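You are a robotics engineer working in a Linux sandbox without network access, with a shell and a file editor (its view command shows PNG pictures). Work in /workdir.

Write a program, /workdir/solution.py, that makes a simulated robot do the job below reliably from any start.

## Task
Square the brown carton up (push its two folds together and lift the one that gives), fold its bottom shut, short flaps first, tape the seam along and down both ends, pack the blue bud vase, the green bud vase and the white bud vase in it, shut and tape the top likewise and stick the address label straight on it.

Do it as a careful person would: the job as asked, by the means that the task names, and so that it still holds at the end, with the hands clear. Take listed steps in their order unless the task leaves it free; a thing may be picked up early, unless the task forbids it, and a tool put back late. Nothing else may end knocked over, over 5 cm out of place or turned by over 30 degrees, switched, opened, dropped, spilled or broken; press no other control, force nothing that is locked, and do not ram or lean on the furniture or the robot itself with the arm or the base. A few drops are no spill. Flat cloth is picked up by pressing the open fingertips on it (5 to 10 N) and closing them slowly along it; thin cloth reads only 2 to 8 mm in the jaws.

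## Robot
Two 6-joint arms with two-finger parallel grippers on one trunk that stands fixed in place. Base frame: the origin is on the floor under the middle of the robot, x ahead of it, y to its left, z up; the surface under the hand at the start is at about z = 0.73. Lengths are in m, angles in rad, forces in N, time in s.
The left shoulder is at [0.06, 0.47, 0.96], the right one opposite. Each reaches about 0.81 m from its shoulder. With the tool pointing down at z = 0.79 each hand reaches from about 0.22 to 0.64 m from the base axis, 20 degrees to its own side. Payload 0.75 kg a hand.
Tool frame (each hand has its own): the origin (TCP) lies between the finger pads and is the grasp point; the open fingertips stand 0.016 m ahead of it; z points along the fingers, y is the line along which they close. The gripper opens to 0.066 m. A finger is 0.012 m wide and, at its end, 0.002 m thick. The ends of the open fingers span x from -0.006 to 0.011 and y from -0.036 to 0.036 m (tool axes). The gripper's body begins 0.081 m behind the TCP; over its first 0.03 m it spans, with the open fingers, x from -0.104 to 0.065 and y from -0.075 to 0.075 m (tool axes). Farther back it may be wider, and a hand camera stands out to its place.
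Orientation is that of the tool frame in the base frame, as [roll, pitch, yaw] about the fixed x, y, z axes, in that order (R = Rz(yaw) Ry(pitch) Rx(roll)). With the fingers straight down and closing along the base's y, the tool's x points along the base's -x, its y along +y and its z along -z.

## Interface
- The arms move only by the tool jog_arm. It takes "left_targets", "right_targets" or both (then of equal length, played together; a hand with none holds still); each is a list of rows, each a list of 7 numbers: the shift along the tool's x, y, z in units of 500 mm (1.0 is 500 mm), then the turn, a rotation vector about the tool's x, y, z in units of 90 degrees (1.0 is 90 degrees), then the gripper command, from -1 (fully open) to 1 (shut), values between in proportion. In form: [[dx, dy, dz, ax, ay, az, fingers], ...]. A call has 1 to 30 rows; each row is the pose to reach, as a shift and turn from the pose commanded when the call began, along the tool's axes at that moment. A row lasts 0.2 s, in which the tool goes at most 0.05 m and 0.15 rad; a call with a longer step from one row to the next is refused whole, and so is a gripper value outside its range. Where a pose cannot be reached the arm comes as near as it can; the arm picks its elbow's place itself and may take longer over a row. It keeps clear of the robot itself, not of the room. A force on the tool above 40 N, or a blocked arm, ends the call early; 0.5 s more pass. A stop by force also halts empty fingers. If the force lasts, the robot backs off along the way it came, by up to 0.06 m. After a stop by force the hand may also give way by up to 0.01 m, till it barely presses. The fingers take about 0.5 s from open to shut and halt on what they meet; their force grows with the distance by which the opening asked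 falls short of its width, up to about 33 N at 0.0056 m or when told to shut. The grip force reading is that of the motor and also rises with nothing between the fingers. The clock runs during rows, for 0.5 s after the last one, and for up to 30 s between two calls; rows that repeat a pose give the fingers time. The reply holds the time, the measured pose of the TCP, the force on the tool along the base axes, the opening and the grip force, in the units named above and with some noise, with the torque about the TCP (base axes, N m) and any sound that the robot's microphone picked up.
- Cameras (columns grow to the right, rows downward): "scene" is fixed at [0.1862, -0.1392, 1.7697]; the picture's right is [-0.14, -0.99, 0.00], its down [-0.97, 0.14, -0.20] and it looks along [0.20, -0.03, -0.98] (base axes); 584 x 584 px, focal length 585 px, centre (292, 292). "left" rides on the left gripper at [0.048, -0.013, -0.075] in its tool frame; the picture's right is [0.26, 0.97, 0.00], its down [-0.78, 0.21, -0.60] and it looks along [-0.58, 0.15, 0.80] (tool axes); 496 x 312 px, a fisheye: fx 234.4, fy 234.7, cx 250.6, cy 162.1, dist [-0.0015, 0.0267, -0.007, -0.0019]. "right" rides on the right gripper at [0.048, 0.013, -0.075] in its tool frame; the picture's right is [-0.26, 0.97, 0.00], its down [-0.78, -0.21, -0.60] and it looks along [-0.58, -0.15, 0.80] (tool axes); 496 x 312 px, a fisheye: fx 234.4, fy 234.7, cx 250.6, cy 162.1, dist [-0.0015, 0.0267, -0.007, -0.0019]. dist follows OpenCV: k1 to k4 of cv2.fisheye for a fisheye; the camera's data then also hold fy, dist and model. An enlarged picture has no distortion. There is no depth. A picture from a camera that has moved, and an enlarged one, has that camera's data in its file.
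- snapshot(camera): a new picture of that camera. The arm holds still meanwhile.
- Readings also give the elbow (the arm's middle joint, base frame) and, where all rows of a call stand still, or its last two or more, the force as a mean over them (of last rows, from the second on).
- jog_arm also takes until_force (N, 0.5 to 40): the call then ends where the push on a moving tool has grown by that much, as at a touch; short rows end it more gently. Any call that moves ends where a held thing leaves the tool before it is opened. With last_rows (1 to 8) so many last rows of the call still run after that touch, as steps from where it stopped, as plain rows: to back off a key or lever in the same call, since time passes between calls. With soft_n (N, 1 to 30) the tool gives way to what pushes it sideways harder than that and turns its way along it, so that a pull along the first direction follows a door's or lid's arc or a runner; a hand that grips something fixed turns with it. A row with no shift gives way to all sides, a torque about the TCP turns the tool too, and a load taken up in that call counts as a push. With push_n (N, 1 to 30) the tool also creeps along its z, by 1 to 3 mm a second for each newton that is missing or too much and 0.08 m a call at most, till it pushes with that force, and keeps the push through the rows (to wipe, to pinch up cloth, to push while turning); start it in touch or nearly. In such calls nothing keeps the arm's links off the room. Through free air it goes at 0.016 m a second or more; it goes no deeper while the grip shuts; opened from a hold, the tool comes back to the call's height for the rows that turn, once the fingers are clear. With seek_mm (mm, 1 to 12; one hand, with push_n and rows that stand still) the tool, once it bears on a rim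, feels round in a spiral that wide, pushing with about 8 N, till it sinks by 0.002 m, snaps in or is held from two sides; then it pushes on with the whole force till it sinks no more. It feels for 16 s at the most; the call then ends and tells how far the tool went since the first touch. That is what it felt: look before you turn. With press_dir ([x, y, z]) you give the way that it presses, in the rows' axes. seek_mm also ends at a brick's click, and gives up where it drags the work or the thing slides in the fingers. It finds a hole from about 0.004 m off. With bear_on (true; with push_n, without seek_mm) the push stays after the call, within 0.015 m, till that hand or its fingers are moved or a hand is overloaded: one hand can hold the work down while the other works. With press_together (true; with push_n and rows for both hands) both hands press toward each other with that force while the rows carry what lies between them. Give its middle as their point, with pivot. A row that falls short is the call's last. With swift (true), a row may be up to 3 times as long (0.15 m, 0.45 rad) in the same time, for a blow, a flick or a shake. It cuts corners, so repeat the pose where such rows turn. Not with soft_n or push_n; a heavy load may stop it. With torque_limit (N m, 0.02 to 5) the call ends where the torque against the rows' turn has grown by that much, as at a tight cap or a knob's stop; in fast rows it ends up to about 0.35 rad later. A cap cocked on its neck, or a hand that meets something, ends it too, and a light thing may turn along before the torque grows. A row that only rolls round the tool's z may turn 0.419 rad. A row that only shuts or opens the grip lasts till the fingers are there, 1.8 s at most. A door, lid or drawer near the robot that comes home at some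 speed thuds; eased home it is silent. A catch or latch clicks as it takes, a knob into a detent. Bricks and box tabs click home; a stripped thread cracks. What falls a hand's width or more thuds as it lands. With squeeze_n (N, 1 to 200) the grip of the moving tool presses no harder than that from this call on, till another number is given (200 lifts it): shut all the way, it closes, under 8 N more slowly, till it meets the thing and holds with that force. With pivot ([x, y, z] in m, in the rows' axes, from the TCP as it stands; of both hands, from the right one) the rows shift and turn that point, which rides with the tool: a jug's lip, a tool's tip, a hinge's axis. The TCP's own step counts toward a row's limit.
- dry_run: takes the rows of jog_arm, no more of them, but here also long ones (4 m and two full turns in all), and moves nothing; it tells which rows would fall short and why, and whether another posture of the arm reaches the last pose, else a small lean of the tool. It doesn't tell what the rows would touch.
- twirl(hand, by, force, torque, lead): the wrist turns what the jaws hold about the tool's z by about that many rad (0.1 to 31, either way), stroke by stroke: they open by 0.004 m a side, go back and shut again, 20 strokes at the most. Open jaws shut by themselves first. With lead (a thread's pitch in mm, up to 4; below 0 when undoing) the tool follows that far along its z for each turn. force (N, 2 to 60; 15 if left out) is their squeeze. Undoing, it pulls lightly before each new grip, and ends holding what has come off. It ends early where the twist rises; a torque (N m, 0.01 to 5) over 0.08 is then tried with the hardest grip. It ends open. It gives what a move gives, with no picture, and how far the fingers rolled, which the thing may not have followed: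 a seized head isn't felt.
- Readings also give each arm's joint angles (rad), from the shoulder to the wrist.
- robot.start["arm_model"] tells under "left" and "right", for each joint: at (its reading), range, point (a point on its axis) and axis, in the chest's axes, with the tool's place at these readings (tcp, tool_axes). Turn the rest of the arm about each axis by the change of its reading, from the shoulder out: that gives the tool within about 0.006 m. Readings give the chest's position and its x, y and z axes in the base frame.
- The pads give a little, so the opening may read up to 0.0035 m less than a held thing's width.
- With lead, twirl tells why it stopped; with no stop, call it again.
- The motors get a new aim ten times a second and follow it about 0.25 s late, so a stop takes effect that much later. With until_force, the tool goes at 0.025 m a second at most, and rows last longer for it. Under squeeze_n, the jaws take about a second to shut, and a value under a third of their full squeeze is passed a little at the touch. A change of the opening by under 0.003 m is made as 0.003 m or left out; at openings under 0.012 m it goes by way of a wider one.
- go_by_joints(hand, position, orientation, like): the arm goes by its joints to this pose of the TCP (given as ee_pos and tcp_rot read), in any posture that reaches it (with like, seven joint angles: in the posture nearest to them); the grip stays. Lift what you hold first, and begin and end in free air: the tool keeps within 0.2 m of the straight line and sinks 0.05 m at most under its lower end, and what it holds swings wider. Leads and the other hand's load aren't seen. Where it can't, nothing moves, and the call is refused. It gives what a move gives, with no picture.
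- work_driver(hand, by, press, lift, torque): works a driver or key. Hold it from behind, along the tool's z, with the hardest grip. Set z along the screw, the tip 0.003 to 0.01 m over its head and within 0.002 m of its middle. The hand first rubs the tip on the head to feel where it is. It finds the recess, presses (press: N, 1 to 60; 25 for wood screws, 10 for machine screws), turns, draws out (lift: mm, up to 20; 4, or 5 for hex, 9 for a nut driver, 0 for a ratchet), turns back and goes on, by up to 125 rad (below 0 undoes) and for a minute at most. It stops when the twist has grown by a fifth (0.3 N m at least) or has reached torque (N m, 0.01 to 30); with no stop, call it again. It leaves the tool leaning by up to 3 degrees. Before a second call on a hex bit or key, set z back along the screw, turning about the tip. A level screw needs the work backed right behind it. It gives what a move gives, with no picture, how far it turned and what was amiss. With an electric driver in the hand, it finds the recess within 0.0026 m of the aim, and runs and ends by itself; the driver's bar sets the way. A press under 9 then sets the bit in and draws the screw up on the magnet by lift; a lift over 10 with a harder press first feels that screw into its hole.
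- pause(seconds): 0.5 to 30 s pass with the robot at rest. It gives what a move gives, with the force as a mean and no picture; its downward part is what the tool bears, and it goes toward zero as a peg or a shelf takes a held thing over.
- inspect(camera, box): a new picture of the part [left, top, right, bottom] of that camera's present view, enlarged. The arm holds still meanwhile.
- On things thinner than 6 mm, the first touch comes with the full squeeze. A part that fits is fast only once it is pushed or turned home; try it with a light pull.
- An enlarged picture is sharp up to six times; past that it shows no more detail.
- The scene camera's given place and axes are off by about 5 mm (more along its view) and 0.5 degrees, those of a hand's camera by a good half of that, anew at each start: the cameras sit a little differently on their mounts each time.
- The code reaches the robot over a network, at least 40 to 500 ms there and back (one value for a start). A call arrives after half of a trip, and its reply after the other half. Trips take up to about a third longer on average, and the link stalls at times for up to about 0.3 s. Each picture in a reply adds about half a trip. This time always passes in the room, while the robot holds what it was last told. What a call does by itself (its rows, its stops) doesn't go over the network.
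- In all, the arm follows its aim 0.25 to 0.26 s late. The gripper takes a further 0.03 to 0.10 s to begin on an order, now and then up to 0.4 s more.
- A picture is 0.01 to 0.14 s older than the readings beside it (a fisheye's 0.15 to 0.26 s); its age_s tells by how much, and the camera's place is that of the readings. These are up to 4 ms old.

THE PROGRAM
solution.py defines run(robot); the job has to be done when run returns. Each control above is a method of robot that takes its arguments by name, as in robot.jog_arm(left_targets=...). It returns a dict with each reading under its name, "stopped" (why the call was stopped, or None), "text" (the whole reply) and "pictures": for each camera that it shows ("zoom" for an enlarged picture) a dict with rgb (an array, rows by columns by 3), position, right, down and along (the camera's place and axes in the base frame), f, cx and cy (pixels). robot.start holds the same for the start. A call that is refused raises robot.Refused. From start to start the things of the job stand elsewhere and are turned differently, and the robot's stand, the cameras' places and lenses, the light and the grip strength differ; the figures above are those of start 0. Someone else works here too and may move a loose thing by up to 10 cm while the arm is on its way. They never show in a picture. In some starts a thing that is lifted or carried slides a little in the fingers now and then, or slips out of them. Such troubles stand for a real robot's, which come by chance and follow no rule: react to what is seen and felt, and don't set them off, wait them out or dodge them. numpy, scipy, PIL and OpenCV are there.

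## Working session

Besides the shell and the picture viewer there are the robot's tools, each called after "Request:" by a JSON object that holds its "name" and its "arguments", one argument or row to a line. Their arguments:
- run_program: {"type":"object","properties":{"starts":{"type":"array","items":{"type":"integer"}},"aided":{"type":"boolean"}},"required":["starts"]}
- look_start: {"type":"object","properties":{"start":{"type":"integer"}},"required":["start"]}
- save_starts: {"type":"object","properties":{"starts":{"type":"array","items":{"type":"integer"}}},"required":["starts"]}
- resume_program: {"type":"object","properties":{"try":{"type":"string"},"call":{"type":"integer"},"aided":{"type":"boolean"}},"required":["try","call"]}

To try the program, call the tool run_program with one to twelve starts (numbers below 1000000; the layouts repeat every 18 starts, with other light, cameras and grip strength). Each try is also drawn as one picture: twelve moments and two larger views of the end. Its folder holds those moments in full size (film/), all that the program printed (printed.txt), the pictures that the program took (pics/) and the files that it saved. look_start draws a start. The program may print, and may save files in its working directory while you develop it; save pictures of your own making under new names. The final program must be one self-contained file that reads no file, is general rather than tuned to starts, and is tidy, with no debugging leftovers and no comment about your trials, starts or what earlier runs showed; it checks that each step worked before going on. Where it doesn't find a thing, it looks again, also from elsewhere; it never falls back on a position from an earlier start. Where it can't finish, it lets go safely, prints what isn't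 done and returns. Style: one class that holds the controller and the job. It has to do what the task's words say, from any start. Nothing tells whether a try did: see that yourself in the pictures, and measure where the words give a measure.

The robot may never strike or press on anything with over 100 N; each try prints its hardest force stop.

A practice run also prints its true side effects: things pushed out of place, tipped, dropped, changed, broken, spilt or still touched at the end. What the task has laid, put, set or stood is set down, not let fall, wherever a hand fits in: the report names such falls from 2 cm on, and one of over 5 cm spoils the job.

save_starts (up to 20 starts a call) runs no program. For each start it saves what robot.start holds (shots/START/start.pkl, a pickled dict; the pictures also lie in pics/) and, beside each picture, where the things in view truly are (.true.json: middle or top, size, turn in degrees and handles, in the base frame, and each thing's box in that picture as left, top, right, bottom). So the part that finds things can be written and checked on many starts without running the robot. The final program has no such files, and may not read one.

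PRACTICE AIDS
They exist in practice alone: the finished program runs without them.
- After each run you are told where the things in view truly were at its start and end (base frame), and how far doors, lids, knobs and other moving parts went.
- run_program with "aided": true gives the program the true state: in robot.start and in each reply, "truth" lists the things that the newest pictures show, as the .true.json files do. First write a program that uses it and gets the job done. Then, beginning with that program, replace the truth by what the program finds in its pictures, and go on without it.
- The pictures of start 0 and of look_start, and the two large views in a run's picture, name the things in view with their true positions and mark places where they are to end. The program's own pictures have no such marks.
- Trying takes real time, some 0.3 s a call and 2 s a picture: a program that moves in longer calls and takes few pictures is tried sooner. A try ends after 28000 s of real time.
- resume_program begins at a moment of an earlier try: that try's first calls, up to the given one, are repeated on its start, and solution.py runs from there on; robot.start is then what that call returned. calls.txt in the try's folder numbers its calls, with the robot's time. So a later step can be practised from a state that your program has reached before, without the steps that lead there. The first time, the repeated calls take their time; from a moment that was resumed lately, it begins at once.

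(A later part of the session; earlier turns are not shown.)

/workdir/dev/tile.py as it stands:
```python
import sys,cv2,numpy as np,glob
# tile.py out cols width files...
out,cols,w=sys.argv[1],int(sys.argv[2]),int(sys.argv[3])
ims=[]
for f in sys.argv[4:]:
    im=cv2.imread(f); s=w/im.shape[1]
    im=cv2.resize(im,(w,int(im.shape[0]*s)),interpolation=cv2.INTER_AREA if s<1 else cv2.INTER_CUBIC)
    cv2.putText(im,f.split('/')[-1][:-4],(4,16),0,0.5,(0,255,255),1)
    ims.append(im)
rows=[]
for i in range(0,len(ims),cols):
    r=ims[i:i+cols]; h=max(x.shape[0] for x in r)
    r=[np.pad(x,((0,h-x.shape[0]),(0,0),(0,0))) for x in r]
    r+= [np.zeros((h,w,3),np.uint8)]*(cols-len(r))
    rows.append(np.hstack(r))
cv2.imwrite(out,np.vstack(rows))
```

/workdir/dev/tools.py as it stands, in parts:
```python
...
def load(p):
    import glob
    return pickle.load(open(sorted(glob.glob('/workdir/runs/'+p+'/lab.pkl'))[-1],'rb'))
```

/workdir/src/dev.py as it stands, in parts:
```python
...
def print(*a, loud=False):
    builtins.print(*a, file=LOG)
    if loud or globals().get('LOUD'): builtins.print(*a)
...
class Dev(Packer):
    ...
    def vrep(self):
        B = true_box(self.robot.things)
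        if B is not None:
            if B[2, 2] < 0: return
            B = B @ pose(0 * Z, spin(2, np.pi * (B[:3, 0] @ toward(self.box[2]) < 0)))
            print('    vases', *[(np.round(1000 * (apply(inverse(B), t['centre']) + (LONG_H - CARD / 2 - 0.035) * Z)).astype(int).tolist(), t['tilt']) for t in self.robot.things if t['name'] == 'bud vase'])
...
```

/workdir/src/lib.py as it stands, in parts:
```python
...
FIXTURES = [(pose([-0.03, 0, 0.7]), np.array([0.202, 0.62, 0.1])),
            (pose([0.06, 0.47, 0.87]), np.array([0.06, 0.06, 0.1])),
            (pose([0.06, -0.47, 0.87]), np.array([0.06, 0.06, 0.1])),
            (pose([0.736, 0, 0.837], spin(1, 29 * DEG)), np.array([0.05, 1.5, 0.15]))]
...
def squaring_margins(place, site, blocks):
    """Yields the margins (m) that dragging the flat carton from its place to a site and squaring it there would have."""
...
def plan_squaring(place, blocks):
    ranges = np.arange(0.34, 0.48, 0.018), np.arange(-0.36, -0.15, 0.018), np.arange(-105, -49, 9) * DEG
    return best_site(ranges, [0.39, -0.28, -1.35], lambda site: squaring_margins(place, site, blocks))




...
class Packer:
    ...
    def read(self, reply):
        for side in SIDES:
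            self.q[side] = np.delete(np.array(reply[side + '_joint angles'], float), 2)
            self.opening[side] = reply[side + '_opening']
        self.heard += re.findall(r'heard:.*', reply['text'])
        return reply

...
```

Request:
{"name": "run_program", "arguments": {
  "starts": [1998,1999,2000,2002,2003,2004],
  "aided": true
}}

```text
start 1998: the program ran to its end; ended at 95 s after 62 calls; force stops 0; side effects: none; picture: runs/088_start1998/film.png
truly, at the start (base frame, m): brown carton middle [0.414, -0.231, 0.732], turned -92.0 degrees; bud vase middle [0.402, -0.038, 0.777], turned -91.0 degrees; brown carton inside top [0.372, -0.23, 0.798], turned -92.0 degrees; bud vase middle [0.395, 0.058, 0.777], turned -91.0 degrees; bud vase middle [0.316, 0.006, 0.777], turned -91.0 degrees; address label middle [0.538, -0.045, 0.805], turned -74.0 degrees; vase board middle [0.36, 0.01, 0.736], turned 89.0 degrees; brown carton back top flap middle [0.49, -0.364, 0.74], turned to 0.0 degrees (shut 90.0, open 0.0); brown carton back wall middle [0.409, -0.361, 0.74], turned to 178.0 degrees (shut 90.0, open 0.0); brown carton back bottom flap middle [0.327, -0.358, 0.74], turned to 0.0 degrees (shut 90.0, open 0.0); brown carton front top flap middle [0.495, -0.235, 0.732], turned to 0.0 degrees (shut 90.0, open 0.0); brown carton left top flap middle [0.493, -0.199, 0.738], turned to 0.0 degrees (shut 90.0, open 0.0); brown carton left wall middle [0.415, -0.196, 0.738], turned to 2.0 degrees (shut 90.0, open 0.0); label feeder middle [0.569, -0.036, 0.767], turned -74.0 degrees; brown carton front bottom flap middle [0.333, -0.228, 0.732], turned to 0.0 degrees (shut 90.0, open 0.0); red tape gun middle [0.447, -0.601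, 0.759], turned -18.0 degrees
truly, at the end (base frame, m): brown carton middle [0.414, -0.231, 0.732], turned -92.0 degrees; bud vase middle [0.402, -0.038, 0.777], turned -91.0 degrees; brown carton inside top [0.372, -0.23, 0.798], turned -92.0 degrees; bud vase middle [0.395, 0.058, 0.777], turned -91.0 degrees; bud vase middle [0.316, 0.006, 0.777], turned -91.0 degrees; address label middle [0.538, -0.045, 0.805], turned -74.0 degrees; brown carton back bottom flap middle [0.327, -0.358, 0.74], turned to 0.0 degrees (shut 90.0, open 0.0); brown carton back wall middle [0.409, -0.361, 0.74], turned to 178.0 degrees (shut 90.0, open 0.0); red tape gun middle [0.447, -0.601, 0.759], turned -18.0 degrees; brown carton back top flap middle [0.49, -0.364, 0.74], turned to 0.0 degrees (shut 90.0, open 0.0); brown carton front bottom flap middle [0.333, -0.228, 0.732], turned to 0.0 degrees (shut 90.0, open 0.0); brown carton left bottom flap middle [0.338, -0.193, 0.738], turned to 0.0 degrees (shut 90.0, open 0.0); brown carton left wall middle [0.415, -0.196, 0.738], turned to 2.0 degrees (shut 90.0, open 0.0); brown carton front top flap middle [0.495, -0.235, 0.732], turned to 0.0 degrees (shut 90.0, open 0.0); brown carton left top flap middle [0.493, -0.199, 0.738], turned to 0.0 degrees (shut 90.0, open 0.0); vase board middle [0.36, 0.01, 0.736], turned 89.0 degrees
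truly, parts that move: brown carton back top flap turns from 90 (shut) to 0 (open) degrees: 0 at the start, 0 to 0 on the way, 0 at the end; brown carton back wall turns from 90 (shut) to 0 (open) degrees: 178 at the start, 178 to 178 on the way, 178 at the end; brown carton back bottom flap turns from 90 (shut) to 0 (open) degrees: 0 at the start, 0 to 0 on the way, 0 at the end; brown carton front top flap turns from 90 (shut) to 0 (open) degrees: 0 at the start, 0 to 0 on the way, 0 at the end; brown carton left top flap turns from 90 (shut) to 0 (open) degrees: 0 at the start, 0 to 0 on the way, 0 at the end; brown carton left wall turns from 90 (shut) to 0 (open) degrees: 2 at the start, 2 to 2 on the way, 2 at the end; brown carton front bottom flap turns from 90 (shut) to 0 (open) degrees: 0 at the start, 0 to 0 on the way, 0 at the end; brown carton left bottom flap turns from 90 (shut) to 0 (open) degrees: 0 at the start, 0 to 0 on the way, 0 at the end
 in run
    try: experiment(job)
         ~~~~~~~~~~^^^^^
  File "solution.py", line 2105, in experiment
    J.work()
    ~~~~~~^^
  File "solution.py", line 1962, in work
    if not self.attempt(name, step):
           ~~~~~~~~~~~~^^^^^^^^^^^^
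  File "solution.py", line 2058, in attempt
    self.see('after'); self.vrep()
                       ~~~~~~~~~^^
  File "solution.py", line 2085, in vrep
    B = B @ pose(0 * Z, spin(2, np.pi * (B[:3, 0] @ toward(self.box[2]) < 0)))
                                                           ~~~~~~~~^^^
TypeError: 'NoneType' object is not subscriptable

end 94.1 calls 62 real 49 step 0

start 1999: the program ran to its end; ended at 1167 s after 675 calls; force stops 6, the hardest at 46 N; side effects: none; picture: runs/088_start1999/film.png
truly, at the start (base frame, m): bud vase middle [0.342, 0.19, 0.777], turned 94.0 degrees; brown carton inside top [0.433, -0.186, 0.798], turned -123.0 degrees; bud vase middle [0.357, 0.094, 0.777], turned 94.0 degrees; bud vase middle [0.431, 0.152, 0.777], turned 94.0 degrees; address label middle [0.561, 0.0, 0.805], turned -103.0 degrees; vase board middle [0.388, 0.144, 0.736], turned -86.0 degrees; brown carton front bottom flap middle [0.4, -0.164, 0.732], turned to 0.0 degrees (shut 90.0, open 0.0); brown carton left bottom flap middle [0.422, -0.137, 0.738], turned to 0.0 degrees (shut 90.0, open 0.0); brown carton back bottom flap middle [0.328, -0.272, 0.74], turned to 0.0 degrees (shut 90.0, open 0.0); brown carton right bottom flap middle [0.312, -0.304, 0.734], turned to -0.0 degrees (shut 90.0, open 0.0); label feeder middle [0.592, -0.007, 0.767], turned -103.0 degrees; brown carton left wall middle [0.487, -0.179, 0.738], turned to 2.0 degrees (shut 90.0, open 0.0); brown carton back wall middle [0.396, -0.317, 0.74], turned to 178.0 degrees (shut 90.0, open 0.0); brown carton left top flap middle [0.552, -0.222, 0.738], turned to 0.0 degrees (shut 90.0, open 0.0); brown carton front top flap middle [0.535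, -0.254, 0.732], turned to 0.0 degrees (shut 90.0, open 0.0); brown carton back top flap middle [0.464, -0.362, 0.74], turned to 0.0 degrees (shut 90.0, open 0.0)
truly, at the end (base frame, m): brown carton middle [0.348, -0.23, 0.844], turned -35.0 degrees; bud vase middle [0.34, 0.232, 0.777], turned 94.0 degrees; brown carton inside top [0.386, -0.176, 0.886], turned -35.0 degrees; bud vase middle [0.354, 0.136, 0.777], turned 94.0 degrees; bud vase middle [0.429, 0.194, 0.777], turned 93.0 degrees; address label middle [0.561, 0.0, 0.805], turned -103.0 degrees; brown carton left bottom flap middle [0.331, -0.136, 0.888], turned to 89.9 degrees (shut 90.0, open 0.0); brown carton front bottom flap middle [0.367, -0.203, 0.892], turned to 90.2 degrees (shut 90.0, open 0.0); brown carton left wall middle [0.304, -0.117, 0.844], turned to 89.5 degrees (shut 90.0, open 0.0); brown carton back bottom flap middle [0.407, -0.149, 0.892], turned to 90.2 degrees (shut 90.0, open 0.0); brown carton right bottom flap middle [0.443, -0.215, 0.888], turned to 89.9 degrees (shut 90.0, open 0.0); brown carton front top flap middle [0.348, -0.23, 0.763], turned to -0.8 degrees (shut 90.0, open 0.0); brown carton left top flap middle [0.309, -0.12, 0.767], turned to 10.2 degrees (shut 90.0, open 0.0); brown carton back wall middle [0.426, -0.122, 0.844], turned to 90.5 degrees (shut 90.0, open 0.0); brown carton right wall middle [0.47, -0.235, 0.844], turned to 89.5 degrees (shut 90.0, open 0.0); vase board middle [0.386, 0.187, 0.736], turned -87.0 degrees
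truly, parts that move: brown carton front bottom flap turns from 90 (shut) to 0 (open) degrees: 0 at the start, -22 to 90.4 on the way, 90.2 at the end; brown carton left bottom flap turns from 90 (shut) to 0 (open) degrees: 0 at the start, 0 to 139.5 on the way, 89.9 at the end; brown carton back bottom flap turns from 90 (shut) to 0 (open) degrees: 0 at the start, -24.9 to 90.4 on the way, 90.2 at the end; brown carton right bottom flap turns from 90 (shut) to 0 (open) degrees: -0 at the start, -0 to 139 on the way, 89.9 at the end; brown carton left wall turns from 90 (shut) to 0 (open) degrees: 2 at the start, 2 to 135 on the way, 89.5 at the end; brown carton back wall turns from 90 (shut) to 0 (open) degrees: 178 at the start, 45 to 178 on the way, 90.5 at the end; brown carton left top flap turns from 90 (shut) to 0 (open) degrees: 0 at the start, 0 to 25.1 on the way, 10.2 at the end; brown carton front top flap turns from 90 (shut) to 0 (open) degrees: 0 at the start, -10.6 to 2.1 on the way, -0.8 at the end
TROUBLE 1 call 205 <run_path>.Trouble: the flat carton could not be brought within reach
TROUBLE 7 call 583 at 44 N (the readings are from after the stop); the commanded pose is now the measured one
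TROUBLE 7 call 613 at 41 N (the readings are from after the stop); the commanded pose is now the measured one
TROUBLE 7 call 669 at 44 N (the readings are from after the stop); the commanded pose is now the measured one
end 1166.5 calls 675 real 655 step 7

start 2000: the program ran to its end; ended at 95 s after 61 calls; force stops 0; side effects: none; picture: runs/088_start2000/film.png
truly, at the start (base frame, m): brown carton middle [0.481, -0.206, 0.732], turned -89.0 degrees; bud vase middle [0.383, 0.098, 0.777], turned 88.0 degrees; brown carton inside top [0.439, -0.207, 0.798], turned -89.0 degrees; bud vase middle [0.388, 0.002, 0.777], turned 88.0 degrees; bud vase middle [0.467, 0.053, 0.777], turned 88.0 degrees; address label middle [0.594, 0.073, 0.805], turned -88.0 degrees; vase board middle [0.424, 0.049, 0.736], turned -92.0 degrees; brown carton left bottom flap middle [0.403, -0.173, 0.738], turned to 0.0 degrees (shut 90.0, open 0.0); brown carton front bottom flap middle [0.4, -0.208, 0.732], turned to 0.0 degrees (shut 90.0, open 0.0); brown carton back bottom flap middle [0.402, -0.338, 0.74], turned to 0.0 degrees (shut 90.0, open 0.0); brown carton left wall middle [0.48, -0.171, 0.738], turned to 2.0 degrees (shut 90.0, open 0.0); brown carton back wall middle [0.484, -0.336, 0.74], turned to 178.0 degrees (shut 90.0, open 0.0); brown carton left top flap middle [0.558, -0.169, 0.738], turned to 0.0 degrees (shut 90.0, open 0.0); brown carton front top flap middle [0.562, -0.204, 0.732], turned to 0.0 degrees (shut 90.0, open 0.0); label feeder middle [0.626, 0.074, 0.767], turned -88.0 degrees; brown carton back top flap middle [0.565, -0.334, 0.74], turned to 0.0 degrees (shut 90.0, open 0.0)
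truly, at the end (base frame, m): brown carton middle [0.481, -0.206, 0.732], turned -89.0 degrees; bud vase middle [0.383, 0.098, 0.777], turned 88.0 degrees; brown carton inside top [0.439, -0.207, 0.798], turned -89.0 degrees; bud vase middle [0.388, 0.002, 0.777], turned 88.0 degrees; bud vase middle [0.467, 0.053, 0.777], turned 88.0 degrees; address label middle [0.594, 0.073, 0.805], turned -88.0 degrees; brown carton back bottom flap middle [0.402, -0.338, 0.74], turned to 0.0 degrees (shut 90.0, open 0.0); brown carton back wall middle [0.484, -0.336, 0.74], turned to 178.0 degrees (shut 90.0, open 0.0); red tape gun middle [0.51, -0.51, 0.759], turned 12.0 degrees; brown carton front bottom flap middle [0.4, -0.208, 0.732], turned to 0.0 degrees (shut 90.0, open 0.0); brown carton back top flap middle [0.565, -0.334, 0.74], turned to 0.0 degrees (shut 90.0, open 0.0); brown carton left bottom flap middle [0.403, -0.173, 0.738], turned to 0.0 degrees (shut 90.0, open 0.0); brown carton left wall middle [0.48, -0.171, 0.738], turned to 2.0 degrees (shut 90.0, open 0.0); vase board middle [0.424, 0.049, 0.736], turned -92.0 degrees; brown carton front top flap middle [0.562, -0.204, 0.732], turned to 0.0 degrees (shut 90.0, open 0.0); brown carton left top flap middle [0.558, -0.169, 0.738], turned to 0.0 degrees (shut 90.0, open 0.0)
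truly, parts that move: brown carton left bottom flap turns from 90 (shut) to 0 (open) degrees: 0 at the start, 0 to 0 on the way, 0 at the end; brown carton front bottom flap turns from 90 (shut) to 0 (open) degrees: 0 at the start, 0 to 0 on the way, 0 at the end; brown carton back bottom flap turns from 90 (shut) to 0 (open) degrees: 0 at the start, 0 to 0 on the way, 0 at the end; brown carton left wall turns from 90 (shut) to 0 (open) degrees: 2 at the start, 2 to 2 on the way, 2 at the end; brown carton back wall turns from 90 (shut) to 0 (open) degrees: 178 at the start, 178 to 178 on the way, 178 at the end; brown carton left top flap turns from 90 (shut) to 0 (open) degrees: 0 at the start, 0 to 0 on the way, 0 at the end; brown carton front top flap turns from 90 (shut) to 0 (open) degrees: 0 at the start, 0 to 0 on the way, 0 at the end; brown carton back top flap turns from 90 (shut) to 0 (open) degrees: 0 at the start, 0 to 0 on the way, 0 at the end
 in run
    try: experiment(job)
         ~~~~~~~~~~^^^^^
  File "solution.py", line 2105, in experiment
    J.work()
    ~~~~~~^^
  File "solution.py", line 1962, in work
    if not self.attempt(name, step):
           ~~~~~~~~~~~~^^^^^^^^^^^^
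  File "solution.py", line 2058, in attempt
    self.see('after'); self.vrep()
                       ~~~~~~~~~^^
  File "solution.py", line 2085, in vrep
    B = B @ pose(0 * Z, spin(2, np.pi * (B[:3, 0] @ toward(self.box[2]) < 0)))
                                                           ~~~~~~~~^^^
TypeError: 'NoneType' object is not subscriptable

end 93.8 calls 61 real 48 step 0

start 2002: the program ran to its end; ended at 83 s after 62 calls; force stops 0; side effects: none; picture: runs/088_start2002/film.png
truly, at the start (base frame, m): bud vase middle [0.444, 0.028, 0.777], turned 8.0 degrees; brown carton inside top [0.432, -0.264, 0.798], turned -113.0 degrees; bud vase middle [0.35, 0.006, 0.777], turned 8.0 degrees; bud vase middle [0.414, -0.064, 0.777], turned 8.0 degrees; address label middle [0.581, -0.046, 0.805], turned -61.0 degrees; vase board middle [0.403, -0.022, 0.736], turned -172.0 degrees; brown carton back wall middle [0.421, -0.4, 0.74], turned to 178.0 degrees (shut 90.0, open 0.0); brown carton back bottom flap middle [0.346, -0.369, 0.74], turned to 0.0 degrees (shut 90.0, open 0.0); brown carton back top flap middle [0.496, -0.432, 0.74], turned to 0.0 degrees (shut 90.0, open 0.0); brown carton left wall middle [0.485, -0.248, 0.738], turned to 2.0 degrees (shut 90.0, open 0.0); brown carton front bottom flap middle [0.396, -0.249, 0.732], turned to 0.0 degrees (shut 90.0, open 0.0); brown carton left bottom flap middle [0.414, -0.218, 0.738], turned to 0.0 degrees (shut 90.0, open 0.0); brown carton front top flap middle [0.546, -0.312, 0.732], turned to 0.0 degrees (shut 90.0, open 0.0); brown carton left top flap middle [0.556, -0.278, 0.738], turned to 0.0 degrees (shut 90.0, open 0.0); red tape gun middle [0.475,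 -0.626, 0.759], turned 4.0 degrees; label feeder middle [0.609, -0.03, 0.767], turned -61.0 degrees
truly, at the end (base frame, m): brown carton middle [0.471, -0.28, 0.732], turned -113.0 degrees; bud vase middle [0.444, 0.028, 0.777], turned 8.0 degrees; brown carton inside top [0.432, -0.264, 0.798], turned -113.0 degrees; bud vase middle [0.35, 0.006, 0.777], turned 8.0 degrees; bud vase middle [0.414, -0.064, 0.777], turned 8.0 degrees; address label middle [0.581, -0.046, 0.805], turned -61.0 degrees; brown carton back bottom flap middle [0.346, -0.369, 0.74], turned to 0.0 degrees (shut 90.0, open 0.0); brown carton back wall middle [0.421, -0.4, 0.74], turned to 178.0 degrees (shut 90.0, open 0.0); brown carton back top flap middle [0.496, -0.432, 0.74], turned to 0.0 degrees (shut 90.0, open 0.0); brown carton front bottom flap middle [0.396, -0.249, 0.732], turned to 0.0 degrees (shut 90.0, open 0.0); red tape gun middle [0.475, -0.626, 0.759], turned 4.0 degrees; brown carton left bottom flap middle [0.414, -0.218, 0.738], turned to 0.0 degrees (shut 90.0, open 0.0); brown carton left wall middle [0.485, -0.248, 0.738], turned to 2.0 degrees (shut 90.0, open 0.0); brown carton front top flap middle [0.546, -0.312, 0.732], turned to 0.0 degrees (shut 90.0, open 0.0); brown carton left top flap middle [0.556, -0.278, 0.738], turned to 0.0 degrees (shut 90.0, open 0.0); vase board middle [0.403, -0.022, 0.736], turned -172.0 degrees
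truly, parts that move: brown carton back wall turns from 90 (shut) to 0 (open) degrees: 178 at the start, 178 to 178 on the way, 178 at the end; brown carton back bottom flap turns from 90 (shut) to 0 (open) degrees: 0 at the start, 0 to 0 on the way, 0 at the end; brown carton back top flap turns from 90 (shut) to 0 (open) degrees: 0 at the start, 0 to 0 on the way, 0 at the end; brown carton left wall turns from 90 (shut) to 0 (open) degrees: 2 at the start, 2 to 2 on the way, 2 at the end; brown carton front bottom flap turns from 90 (shut) to 0 (open) degrees: 0 at the start, 0 to 0 on the way, 0 at the end; brown carton left bottom flap turns from 90 (shut) to 0 (open) degrees: 0 at the start, 0 to 0 on the way, 0 at the end; brown carton front top flap turns from 90 (shut) to 0 (open) degrees: 0 at the start, 0 to 0 on the way, 0 at the end; brown carton left top flap turns from 90 (shut) to 0 (open) degrees: 0 at the start, 0 to 0 on the way, 0 at the end
 in run
    try: experiment(job)
         ~~~~~~~~~~^^^^^
  File "solution.py", line 2105, in experiment
    J.work()
    ~~~~~~^^
  File "solution.py", line 1962, in work
    if not self.attempt(name, step):
           ~~~~~~~~~~~~^^^^^^^^^^^^
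  File "solution.py", line 2058, in attempt
    self.see('after'); self.vrep()
                       ~~~~~~~~~^^
  File "solution.py", line 2085, in vrep
    B = B @ pose(0 * Z, spin(2, np.pi * (B[:3, 0] @ toward(self.box[2]) < 0)))
                                                           ~~~~~~~~^^^
TypeError: 'NoneType' object is not subscriptable

end 82.2 calls 62 real 45 step 0

start 2003: the program ran to its end; ended at 74 s after 60 calls; force stops 0; side effects: none; picture: runs/088_start2003/film.png
truly, at the start (base frame, m): brown carton middle [0.392, -0.125, 0.732], turned -96.0 degrees; bud vase middle [0.446, 0.205, 0.777], turned -15.0 degrees; brown carton inside top [0.351, -0.121, 0.798], turned -96.0 degrees; bud vase middle [0.352, 0.222, 0.777], turned -15.0 degrees; bud vase middle [0.383, 0.133, 0.777], turned -15.0 degrees; address label middle [0.551, 0.175, 0.805], turned -91.0 degrees; vase board middle [0.389, 0.176, 0.736], turned 165.0 degrees; brown carton left bottom flap middle [0.319, -0.082, 0.738], turned to 0.0 degrees (shut 90.0, open 0.0); brown carton front bottom flap middle [0.312, -0.116, 0.732], turned to 0.0 degrees (shut 90.0, open 0.0); brown carton left wall middle [0.396, -0.09, 0.738], turned to 2.0 degrees (shut 90.0, open 0.0); brown carton back bottom flap middle [0.297, -0.245, 0.74], turned to 0.0 degrees (shut 90.0, open 0.0); label feeder middle [0.583, 0.174, 0.767], turned -91.0 degrees; brown carton back wall middle [0.378, -0.254, 0.74], turned to 178.0 degrees (shut 90.0, open 0.0); brown carton left top flap middle [0.473, -0.099, 0.738], turned to 0.0 degrees (shut 90.0, open 0.0); brown carton front top flap middle [0.473, -0.134, 0.732], turned to 0.0 degrees (shut 90.0, open 0.0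); brown carton back top flap middle [0.459, -0.264, 0.74], turned to 0.0 degrees (shut 90.0, open 0.0)
truly, at the end (base frame, m): brown carton middle [0.392, -0.125, 0.732], turned -96.0 degrees; bud vase middle [0.446, 0.205, 0.777], turned -15.0 degrees; brown carton inside top [0.351, -0.121, 0.798], turned -96.0 degrees; bud vase middle [0.352, 0.222, 0.777], turned -15.0 degrees; bud vase middle [0.383, 0.133, 0.777], turned -15.0 degrees; address label middle [0.551, 0.175, 0.805], turned -91.0 degrees; red tape gun middle [0.452, -0.415, 0.759], turned -16.0 degrees; brown carton right bottom flap middle [0.297, -0.281, 0.734], turned to -0.0 degrees (shut 90.0, open 0.0); brown carton right wall middle [0.374, -0.29, 0.734], turned to 2.0 degrees (shut 90.0, open 0.0); brown carton back bottom flap middle [0.297, -0.245, 0.74], turned to 0.0 degrees (shut 90.0, open 0.0); brown carton back wall middle [0.378, -0.254, 0.74], turned to 178.0 degrees (shut 90.0, open 0.0); brown carton back top flap middle [0.459, -0.264, 0.74], turned to 0.0 degrees (shut 90.0, open 0.0); vase board middle [0.389, 0.176, 0.736], turned 165.0 degrees; brown carton front bottom flap middle [0.312, -0.116, 0.732], turned to 0.0 degrees (shut 90.0, open 0.0); brown carton front top flap middle [0.473, -0.134, 0.732], turned to 0.0 degrees (shut 90.0, open 0.0); brown carton left bottom flap middle [0.319, -0.082, 0.738], turned to 0.0 degrees (shut 90.0, open 0.0)
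truly, parts that move: brown carton left bottom flap turns from 90 (shut) to 0 (open) degrees: 0 at the start, 0 to 0 on the way, 0 at the end; brown carton front bottom flap turns from 90 (shut) to 0 (open) degrees: 0 at the start, 0 to 0 on the way, 0 at the end; brown carton left wall turns from 90 (shut) to 0 (open) degrees: 2 at the start, 2 to 2 on the way, 2 at the end; brown carton back bottom flap turns from 90 (shut) to 0 (open) degrees: 0 at the start, 0 to 0 on the way, 0 at the end; brown carton back wall turns from 90 (shut) to 0 (open) degrees: 178 at the start, 178 to 178 on the way, 178 at the end; brown carton left top flap turns from 90 (shut) to 0 (open) degrees: 0 at the start, 0 to 0 on the way, 0 at the end; brown carton front top flap turns from 90 (shut) to 0 (open) degrees: 0 at the start, 0 to 0 on the way, 0 at the end; brown carton back top flap turns from 90 (shut) to 0 (open) degrees: 0 at the start, 0 to 0 on the way, 0 at the end
 in run
    try: experiment(job)
         ~~~~~~~~~~^^^^^
  File "solution.py", line 2105, in experiment
    J.work()
    ~~~~~~^^
  File "solution.py", line 1962, in work
    if not self.attempt(name, step):
           ~~~~~~~~~~~~^^^^^^^^^^^^
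  File "solution.py", line 2058, in attempt
    self.see('after'); self.vrep()
                       ~~~~~~~~~^^
  File "solution.py", line 2085, in vrep
    B = B @ pose(0 * Z, spin(2, np.pi * (B[:3, 0] @ toward(self.box[2]) < 0)))
                                                           ~~~~~~~~^^^
TypeError: 'NoneType' object is not subscriptable

end 73.3 calls 60 real 43 step 0

start 2004: the program ran to its end; ended at 681 s after 370 calls; force stops 0; side effects: none; picture: runs/088_start2004/film.png
truly, at the start (base frame, m): bud vase middle [0.432, 0.085, 0.777], turned -28.0 degrees; brown carton inside top [0.452, -0.187, 0.798], turned -99.0 degrees; bud vase middle [0.343, 0.124, 0.777], turned -28.0 degrees; bud vase middle [0.353, 0.03, 0.777], turned -28.0 degrees; address label middle [0.537, 0.098, 0.805], turned -88.0 degrees; brown carton back bottom flap middle [0.392, -0.309, 0.74], turned to 0.0 degrees (shut 90.0, open 0.0); brown carton front bottom flap middle [0.413, -0.181, 0.732], turned to 0.0 degrees (shut 90.0, open 0.0); brown carton left bottom flap middle [0.423, -0.147, 0.738], turned to 0.0 degrees (shut 90.0, open 0.0); brown carton back wall middle [0.473, -0.322, 0.74], turned to 178.0 degrees (shut 90.0, open 0.0); vase board middle [0.369, 0.07, 0.736], turned 152.0 degrees; brown carton left wall middle [0.499, -0.159, 0.738], turned to 2.0 degrees (shut 90.0, open 0.0); brown carton back top flap middle [0.553, -0.335, 0.74], turned to 0.0 degrees (shut 90.0, open 0.0); brown carton front top flap middle [0.574, -0.207, 0.732], turned to 0.0 degrees (shut 90.0, open 0.0); brown carton left top flap middle [0.576, -0.172, 0.738], turned to 0.0 degrees (shut 90.0, open 0.0); label feeder middle [0.569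, 0.099, 0.767], turned -88.0 degrees; red tape gun middle [0.423, -0.515, 0.759], turned -11.0 degrees
truly, at the end (base frame, m): brown carton middle [0.319, -0.261, 0.844], turned -13.0 degrees; bud vase middle [0.432, 0.085, 0.777], turned -28.0 degrees; brown carton inside top [0.334, -0.196, 0.886], turned -13.0 degrees; bud vase middle [0.343, 0.124, 0.777], turned -28.0 degrees; bud vase middle [0.353, 0.03, 0.777], turned -28.0 degrees; address label middle [0.537, 0.098, 0.805], turned -88.0 degrees; brown carton left bottom flap middle [0.257, -0.183, 0.921], turned to 1.4 degrees (shut 90.0, open 0.0); brown carton front bottom flap middle [0.318, -0.268, 0.925], turned to -11.6 degrees (shut 90.0, open 0.0); brown carton left wall middle [0.256, -0.182, 0.844], turned to 69.4 degrees (shut 90.0, open 0.0); brown carton left top flap middle [0.256, -0.182, 0.767], turned to -0.0 degrees (shut 90.0, open 0.0); brown carton back bottom flap middle [0.393, -0.143, 0.925], turned to -11.2 degrees (shut 90.0, open 0.0); brown carton front top flap middle [0.32, -0.261, 0.763], turned to 1.1 degrees (shut 90.0, open 0.0); brown carton back wall middle [0.391, -0.149, 0.844], turned to 110.6 degrees (shut 90.0, open 0.0); brown carton right bottom flap middle [0.454, -0.228, 0.921], turned to 1.4 degrees (shut 90.0, open 0.0); brown carton right wall middle [0.455, -0.228, 0.844], turned to 69.4 degrees (shut 90.0, open 0.0); brown carton back top flap middle [0.391, -0.149, 0.763], turned to 0.3 degrees (shut 90.0, open 0.0)
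truly, parts that move: brown carton back bottom flap turns from 90 (shut) to 0 (open) degrees: 0 at the start, -25.5 to 0 on the way, -11.2 at the end; brown carton front bottom flap turns from 90 (shut) to 0 (open) degrees: 0 at the start, -25.8 to 0.2 on the way, -11.6 at the end; brown carton left bottom flap turns from 90 (shut) to 0 (open) degrees: 0 at the start, 0 to 1.8 on the way, 1.4 at the end; brown carton back wall turns from 90 (shut) to 0 (open) degrees: 178 at the start, 45 to 178 on the way, 110.6 at the end; brown carton left wall turns from 90 (shut) to 0 (open) degrees: 2 at the start, 2 to 135 on the way, 69.4 at the end; brown carton back top flap turns from 90 (shut) to 0 (open) degrees: 0 at the start, 0 to 0.5 on the way, 0.3 at the end; brown carton front top flap turns from 90 (shut) to 0 (open) degrees: 0 at the start, 0 to 1.4 on the way, 1.1 at the end; brown carton left top flap turns from 90 (shut) to 0 (open) degrees: 0 at the start, 0 to 0 on the way, -0 at the end
TROUBLE 0 call 66 <run_path>.Trouble: the right arm was stopped on its way
TROUBLE 4 call 285 <run_path>.Trouble: the right arm cannot reach the work
TROUBLE 4 call 326 <run_path>.Trouble: the left arm cannot reach the work
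TROUBLE 4 call 366 <run_path>.Trouble: the left arm cannot reach the work
end 680.0 calls 370 real 332 step 4
```

```bash
cd /workdir/src; sed -i 's/        B = true_box(self.robot.things)\n        if B is not None:/X/' dev.py; python3 - <<'E'
s=open('dev.py').read()
s=s.replace("        if B is not None:\n            if B[2, 2] < 0: return","        if B is not None and self.box is not None:\n            if B[2, 2] < 0: return")
open('dev.py','w').write(s)
E
cat > /workdir/dev/lg.sh <<'E'
#!/bin/bash
# lg.sh run [grep -v pattern]: compact log
grep -v -E "^ +(File|~|\^|self\.|return|try:|step\(|raise|for |Traceback)|^Traceback|^$|^   gun \[|${2:-zzzz}" /workdir/runs/$1/log.txt | cut -c1-${W:-210}
E
chmod +x /workdir/dev/lg.sh; /workdir/dev/lg.sh 088_start2004; echo; /workdir/dev/lg.sh 088_start1999 | head -75
```

```text
MARK m0 call 1 t 1.2
STEP 0 looking round
   >> 64 ['stopped (right hand): the arm was blocked; the commanded pose is now the measured one']
Trouble with looking round: the right arm was stopped on its way.
TROUBLE 0 call 66 <run_path>.Trouble: the right arm was stopped on its way
lution.py", line 1298, in find_gun
    (self.ferry if self.load[side].name else self.swing)(side, station)
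<run_path>.Trouble: the right arm was stopped on its way
   l [0.173 0.254 0.983] e[-2  2 -1] F[ 3 -6  0] r [ 0.32  -0.745  0.936] e[ 4 -5  3] F[ 2 -3  3]
 [112] trouble:  
  things [('bud vase', [0.432, 0.085, 0.777], 0), ('bud vase', [0.343, 0.124, 0.777], 0), ('bud vase', [0.353, 0.03, 0.777], 0), ('address label', [0.537, 0.098, 0.805], 0), ('red tape gun', [0.423, -0.515, 0.7
 [221] after:  
MARK m1 call 134 t 224.4
STEP 1 squaring the carton
   touch [-0.103 -0.     0.001] [0.23  0.001 0.01 ]
   36 [-0.107  0.004  0.001] [ 0.197 -0.001  0.082] 0.3153445539200987
   tube [ 0.411 -0.193] [-96.83   91.815]
 [377] after: bbf=0.0 btf=0.0 bw=87.8 fbf=0.2 lbf=-0.0 ltf=-0.0 lw=92.2 rbf=0.0 rtf=0.0 rw=92.2 box [ 0.405 -0.198  0.799] yaw -96.9 z [ 0.99 -0.12 -0.  ]
MARK m2 call 196 t 379.7
STEP 2 standing the carton
   site [ 0.39  -0.18   2.513] [0.029 0.051 0.046 0.043 0.048 0.031 0.042 0.03  0.039 0.03  0.044 0.034 0.034 0.033 0.047]
   pinch 0.0035
   box [ 0.394 -0.178] [143.36   89.063  -0.854   0.512   2.613  -0.873] 0.8534322820037106
 [421] after: bbf=-4.5 btf=0.5 bw=90.2 fbf=0.1 ftf=1.2 lbf=-0.0 ltf=-0.0 lw=89.8 rbf=0.0 rw=89.8 box [ 0.388 -0.183  0.844] yaw -36.9 z [-0.  0. -1.]
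MARK m3 call 218 t 422.9
STEP 3 spreading the bottom flaps
   box [ 0.394 -0.178] [143.457  89.065  -0.671   0.675   2.787  -0.899] 0.839851024208566
   still [ 0.245 -1.1  ] [ 0.129  0.962 -2.231  1.251  0.196 -0.896] 0.7950819672131147
  spread l [ 0.423 -0.082  0.933] e[-9 -5 -1] F[  4 -25   0] r [ 0.307 -0.245  0.933] e[-1  0 -1] F[17 15  2]
 [466] after: bbf=-11.9 btf=0.5 bw=85.2 fbf=-11.6 ftf=1.2 lbf=-0.0 ltf=-0.0 lw=94.8 rbf=0.0 rw=94.8 box [ 0.387 -0.183  0.844] yaw -39.8 z [ 0.  0. -1.]
MARK m4 call 244 t 468.0
STEP 4 folding the short bottom flaps
   box [ 0.392 -0.179] [138.701  94.157  -1.748 -13.356   2.797  -8.411] 0.8089285714285714
   still [-0.21  -0.834] [ 0.124  0.778  0.301  0.619 -0.035 -0.414] 0.8841201716738197
   box [ 0.375 -0.19 ] [155.336  67.951 -76.649 -12.634   2.684  -9.346] 0.7744510978043913
Trouble with folding the short bottom flaps: the right arm cannot reach the work.
TROUBLE 4 call 285 <run_path>.Trouble: the right arm cannot reach the work
    frame = self.bring({side: WORK_POSES[side][side == 'left'] for side in SIDES})
<run_path>.Trouble: the right arm cannot reach the work
   l [ 0.252 -0.133  0.995] e[1 1 2] F[-1 21 -2] r [ 0.17  -0.241  0.985] e[ 1  0 -1] F[-3 -6 -3]
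 [540] trouble: bbf=-11.8 btf=0.5 bw=111.8 fbf=-11.6 ftf=1.2 lbf=1.4 ltf=-0.0 lw=68.2 rbf=1.5 rw=68.2 box [ 0.37  -0.196  0.844] yaw -32.3 z [-0.01 -0.01 -1.  ]
  things [('bud vase', [0.432, 0.085, 0.777], 0), ('bud vase', [0.343, 0.124, 0.777], 0), ('bud vase', [0.353, 0.03, 0.777], 0), ('address label', [0.537, 0.098, 0.805], 0)]
   box [ 0.375 -0.19 ] [155.361  67.906 -75.618 -12.661   2.784  -9.189] 0.789980732177264
   still [ 0.088 -1.095] [-0.052  1.148  0.     1.18   0.478 -0.65 ] 0.9050279329608939
   box [ 0.361 -0.201] [167.554  68.603 -66.334 -12.775   3.814  -9.064] 0.8183716075156576
Trouble with folding the short bottom flaps: the left arm cannot reach the work.
TROUBLE 4 call 326 <run_path>.Trouble: the left arm cannot reach the work
    frame = self.bring({side: WORK_POSES[side][side == 'left'] for side in SIDES})
<run_path>.Trouble: the left arm cannot reach the work
   l [0.174 0.253 0.983] e[-1  2  0] F[ 4 -7  0] r [ 0.17  -0.241  0.983] e[ 1  0 -3] F[-5 -9 -5]
 [610] trouble: bbf=-11.2 btf=0.3 bw=110.6 fbf=-11.6 ftf=1.1 lbf=1.4 ltf=-0.0 lw=69.4 rbf=1.4 rw=69.4 box [ 0.355 -0.206  0.844] yaw -19.8 z [-0.   -0.01 -1.  ]
  things [('bud vase', [0.432, 0.085, 0.777], 0), ('bud vase', [0.343, 0.124, 0.777], 0), ('bud vase', [0.353, 0.03, 0.777], 0), ('address label', [0.537, 0.098, 0.805], 0)]
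   box [ 0.361 -0.201] [167.591  68.713 -67.765 -12.467   4.     -9.019] 0.7827868852459017
   still [-0.845 -0.091] [-0.162  0.24   0.     0.271 -0.63  -0.005] 0.8794642857142857
   box [ 0.361 -0.201] [167.585  68.662 -68.218 -12.483   3.705  -8.889] 0.8253638253638254
Trouble with folding the short bottom flaps: the left arm cannot reach the work.
TROUBLE 4 call 366 <run_path>.Trouble: the left arm cannot reach the work
    frame = self.bring({side: WORK_POSES[side][side == 'left'] for side in SIDES})
<run_path>.Trouble: the left arm cannot reach the work
   l [0.175 0.254 0.983] e[-1  2  0] F[ 3 -8  1] r [ 0.169 -0.241  0.981] e[ 0  0 -5] F[-5 -8 -4]
 [677] trouble: bbf=-11.2 btf=0.3 bw=110.6 fbf=-11.6 ftf=1.1 lbf=1.4 ltf=-0.0 lw=69.4 rbf=1.4 rw=69.4 box [ 0.355 -0.206  0.844] yaw -19.8 z [-0.   -0.01 -1.  ]
  things [('bud vase', [0.432, 0.085, 0.777], 0), ('bud vase', [0.343, 0.124, 0.777], 0), ('bud vase', [0.353, 0.03, 0.777], 0), ('address label', [0.537, 0.098, 0.805], 0)]
 [680] after: bbf=-11.2 btf=0.3 bw=110.6 fbf=-11.6 ftf=1.1 lbf=1.4 ltf=-0.0 lw=69.4 rbf=1.4 rw=69.4 box [ 0.355 -0.206  0.844] yaw -19.8 z [-0.   -0.01 -1.  ]
Not done: folding the short bottom flaps, shutting and taping the bottom, turning the carton over, spreading the top flaps, packing the blue vase, packing the green vase, packing the white vase, folding the sho
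end 680.0 calls 370 real 332 step 4

MARK m0 call 1 t 1.2
STEP 0 looking round
 [86] after: bbf=0.0 btf=0.0 bw=178.0 fbf=0.0 ftf=0.0 lw=2.0 rbf=-0.0 rw=2.0 box [ 0.432 -0.266  0.742] yaw -132.3 z [ 0.83 -0.52 -0.2 ]
MARK m1 call 62 t 88.0
STEP 1 squaring the carton
Trouble with squaring the carton: the flat carton could not be brought within reach.
TROUBLE 1 call 205 <run_path>.Trouble: the flat carton could not be brought within reach
<run_path>.Trouble: the flat carton could not be brought within reach
   l [0.18  0.256 0.99 ] e[-1  3  2] F[ 3 -5 -2] r [ 0.176 -0.249  0.985] e[0 0 1] F[ 7 10  1]
 [331] trouble: bbf=0.0 bw=178.0 fbf=0.1 ftf=0.1 lbf=0.0 ltf=0.0 lw=2.0 rbf=-0.0 rw=2.0 box [ 0.418 -0.217  0.739] yaw -74.4 z [0.97 0.23 0.1 ]
  things [('bud vase', [0.34, 0.232, 0.777], 0), ('bud vase', [0.354, 0.136, 0.777], 0), ('bud vase', [0.429, 0.194, 0.777], 0), ('address label', [0.561, 0.0, 0.805], 0), ('vase board', [0.386, 0.187, 0.736], 
   touch [-0.1    0.001  0.004] [ 0.23  -0.002  0.008]
   36 [-0.102  0.003 -0.   ] [ 0.2   -0.001  0.082] 0.31387152110961025
   tube [ 0.408 -0.163] [-78.67   91.732]
 [463] after: bbf=0.0 btf=0.0 bw=87.8 fbf=0.1 lbf=0.0 lw=92.2 rbf=0.0 rtf=-0.0 rw=92.2 box [ 0.408 -0.166  0.799] yaw -79.0 z [ 0.98  0.19 -0.  ]
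MARK m2 call 263 t 465.1
STEP 2 standing the carton
   site [ 0.39  -0.18   2.513] [0.029 0.051 0.075 0.043 0.048 0.031 0.042 0.03  0.039 0.03  0.044 0.034 0.034 0.033 0.047]
   pinch 0.0032
   box [ 0.394 -0.18 ] [144.218  89.888   1.274  -2.259   3.388  -2.434] 0.7810858143607706
 [500] after: bbf=-5.3 bw=90.0 fbf=0.1 ftf=1.4 lbf=0.0 ltf=0.0 lw=90.0 rbf=0.0 rw=90.0 box [ 0.394 -0.182  0.844] yaw -36.2 z [-0.  0. -1.]
MARK m3 call 285 t 501.9
STEP 3 spreading the bottom flaps
   box [ 0.394 -0.179] [143.955  90.131   1.168  -2.895   3.345  -2.195] 0.8107142857142857
   still [1.377 1.072] [ 0.197 -0.282  0.    -1.236  0.425  1.495] 0.8712871287128713
  spread l [ 0.421 -0.082  0.933] e[-11  -6  -2] F[  5 -27   2] r [ 0.311 -0.243  0.936] e[0 2 1] F[16 16  2]
 [540] after: bbf=-11.7 btf=0.8 bw=85.6 fbf=-9.3 ftf=0.4 lbf=0.0 ltf=0.0 lw=94.4 rbf=0.0 rw=94.4 box [ 0.395 -0.18   0.844] yaw -39.1 z [ 0.  0. -1.]
MARK m4 call 311 t 541.9
STEP 4 folding the short bottom flaps
   box [ 0.395 -0.177] [139.579  94.673   0.675 -12.407   2.211  -8.127] 0.8204697986577181
   still [-0.077 -0.234] [ 0.304 -0.472  4.308  0.814  1.555 -0.084] 0.903448275862069
  short l [ 0.352 -0.138  0.881] e[ 1  3 -1] F[-1 -2  7] r [ 0.441 -0.217  0.882] e[ 3 -3 -1] F[4 2 8]
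  tuck l [ 0.352 -0.137  0.876] e[ 2  4 -6] F[-1  3  5] r [ 0.459 -0.233  0.852] e[-2 -2 -3] F[3 2 9]
   still [2.622 0.437] [ 0.762 -4.648 -5.277 -0.171  5.737  0.406] 0.967741935483871
  tuck l [ 0.276 -0.041  0.979] e[-3  0  4] F[ 2 -9 -2] r [ 0.329 -0.125  0.85 ] e[-2 -4 -5] F[3 2 8]
   box [ 0.391 -0.167] [139.951  89.851  98.521 -11.349  89.883  -8.339] 0.8804159445407279
 [672] after: bbf=-11.6 bw=91.1 fbf=-9.2 ftf=0.8 lbf=84.2 ltf=0.0 lw=88.9 rbf=83.5 rw=88.9 box [ 0.392 -0.17   0.844] yaw -40.2 z [-0.  0. -1.]
MARK m5 call 368 t 673.6
STEP 5 shutting and taping the bottom
   box [ 0.392 -0.167] [140.221  89.53   99.288 -11.349  90.908  -8.343] 0.8330464716006885
   still [0.032 0.922] [ 0.164  0.419 -1.281 -0.751 -0.674  1.08 ] 0.9587155963302753
   box [ 0.387 -0.185] [146.585  86.936 100.1   -11.158  94.228  -8.982] 0.8551724137931035
   still [0.126 0.112] [ 0.323 -0.237  0.232 -0.53   0.107  0.672] 0.8475336322869955
  long l [ 0.377 -0.158  0.896] e[-2  2 -1] F[ 2 -2 12] r [ 0.362 -0.19   0.9  ] e[ 1 -1  3] F[ 2  2 15]
  two l [ 0.354 -0.164  0.896] e[-1  3 -1] F[ 11 -16   6] r [ 0.362 -0.189  0.899] e[ 1 -1  3] F[ 0  0 15]
  held l [ 0.35  -0.162  0.895] e[-5  6 -2] F[ 6 -9 12] r [ 0.334 -0.228  0.965] e[ 0  2 -1] F[10  7 -1]
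   gun q [-0.024  0.121  2.301 -1.262  0.215 -1.627] [-0.024  0.521  2.309 -2.587  0.396 -0.26 ] 0.1348304271178103
   gun near [ 0.297 -0.023 -0.308] 1.0 64
   handle 0.0221
   slip [ 2.617 -2.232  1.157] [-0.031 -2.413  0.015] 0.9090909090909091
   slip [0.461 0.011 0.261] [-0.008  0.476  0.052] 0.8666666666666667
   slip [-0.564  0.657  0.241] [-0.016  0.128 -0.027] 0.9555555555555556
   slip [0.366 0.12  0.375] [-0.046  0.209  0.059] 0.9111111111111111
  aside l [ 0.394 -0.128  0.896] e[ 2  3 -1] F[ 4 -5 19] r [ 0.419 -0.183  1.083] e[-1  0  0] F[7 3 0]
   slip [ 0.164 -0.095 -0.589] [-0.003 -0.516 -0.047] 0.9772727272727273
   >> 467 ['heard: snap']
   slip [-0.478 -1.359 -1.035] [-0.062 -3.868  3.578] 0.8333333333333334
   tape [np.True_, True, True]
 [894] after: bbf=90.3 bw=90.5 fbf=90.3 ftf=1.0 lbf=90.0 ltf=0.0 lw=89.5 rbf=90.0 rw=89.5 box [ 0.391 -0.185  0.844] yaw -36.5 z [-0.  0. -1.]
MARK m6 call 493 t 895.3
STEP 6 turning the carton over
   box [ 0.39  -0.183] [144.03   89.385  89.833  83.669  89.721  84.583] 0.7704918032786885
   still [-0.192 -0.141] [ 0.963 -0.806  0.     0.     0.     0.025] 0.7662337662337663
   box [ 0.404 -0.159] [145.641  89.717  -0.354  -3.343   3.238   3.106] 0.7117903930131004
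 [958] after: bbf=90.2 bw=90.5 fbf=90.3 ftf=1.2 lbf=89.9 ltf=0.0 lw=89.5 rbf=89.9 rw=89.5 box [ 0.403 -0.162  0.844] yaw -35.0 z [-0.  0. -1.]
MARK m7 call 534 t 960.0
STEP 7 spreading the top flaps
   box [ 0.404 -0.159] [145.669  89.691  -1.095  -3.373   3.291   3.081] 0.703862660944206
   still [0.401 0.956] [ 0.055 -0.136 -0.208 -0.488 -0.208  0.773] 0.8012820512820513
   box [ 0.383 -0.183] [145.295  89.981  -0.378  -1.081   2.905   2.969] 0.6862745098039216
   still [1.046 1.21 ] [0.028 0.102 0.    0.    0.22  1.178] 0.9038461538461539
   >> 578 ['stopped in row 4 (right hand): the force on the tool passed its limit at 46 N (the readings are from after the stop); the commanded pose is now the me']
   >> 581 ['stopped in row 3 (right hand): the force on the tool passed its limit at 44 N (the readings are from after the stop); the commanded pose is now the me']
Trouble with spreading the top flaps: an arm was stopped: stopped in row 3 (right hand): the force on the tool passed its limit at 44 N (the readings are from after the stop); the commanded pose is now the meas
TROUBLE 7 call 583 at 44 N (the readings are from after the stop); the commanded pose is now the measured one
```

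```bash
cd /workdir/src; cat >> t_util.py <<'E'
def state(path): return pickle.load(open(f'/workdir/runs/{path}.pkl','rb'))
def obst(d,without=()): return [b for n,bs in d['blocks'].items() if n not in without for b in bs]+FIXTURES
E
cat > t19.py <<'E'
from t_util import *
d=state('088_start1999/m1'); B=obst(d,['carton']); e=state('088_start1999/m2'); B2=obst(e,['carton'])
site,m=plan_squaring(d['flat'],B); print(site,m,np.array(list(squaring_margins(d['flat'],site,B))))
for p in e['places']:
    site,m=plan_squaring(p,B2); print(p,np.array(list(squaring_margins(p,p,B2))),site,round(m,4))
E
python3 t19.py; cd ..; tail -n +60 runs/088_start2004/calls.txt | head -6 | cut -c1-260; python3 dev/tile.py view/a.png 3 500 $(ls runs/088_start2004/pics/*.png | sed -n '19,24p')
```

```text
[ 0.346 -0.282 -1.676] 0.011954189086036626 [0.028 0.015 0.029 0.012 0.012 0.047   inf]
[ 0.432 -0.26  -2.15 ] [ 0.03   0.046 -0.005 -1.     0.021  0.06     inf] [ 0.418 -0.222 -1.361] 0.0234
[ 0.418 -0.222 -1.513] [ 0.03   0.095 -0.     0.024  0.014  0.054    inf] [ 0.418 -0.222 -1.361] 0.0234
[ 0.418 -0.221 -1.462] [0.03  0.087 0.01  0.027 0.019 0.054   inf] [ 0.418 -0.222 -1.361] 0.0234
[ 0.42  -0.22  -1.459] [0.03  0.088 0.009 0.026 0.02  0.054   inf] [ 0.418 -0.222 -1.361] 0.0234
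[ 0.419 -0.219 -1.375] [0.03  0.075 0.022 0.025 0.028 0.053   inf] [ 0.418 -0.222 -1.361] 0.0234
[ 0.419 -0.219 -1.375] [0.03  0.075 0.022 0.025 0.028 0.053   inf] [ 0.418 -0.222 -1.361] 0.0234
60 97.0 s snapshot
61 101.0 s go_by_joints
62 102.5 s pause
63 102.9 s snapshot
64 107.2 s go_by_joints
65 108.8 s go_by_joints
```

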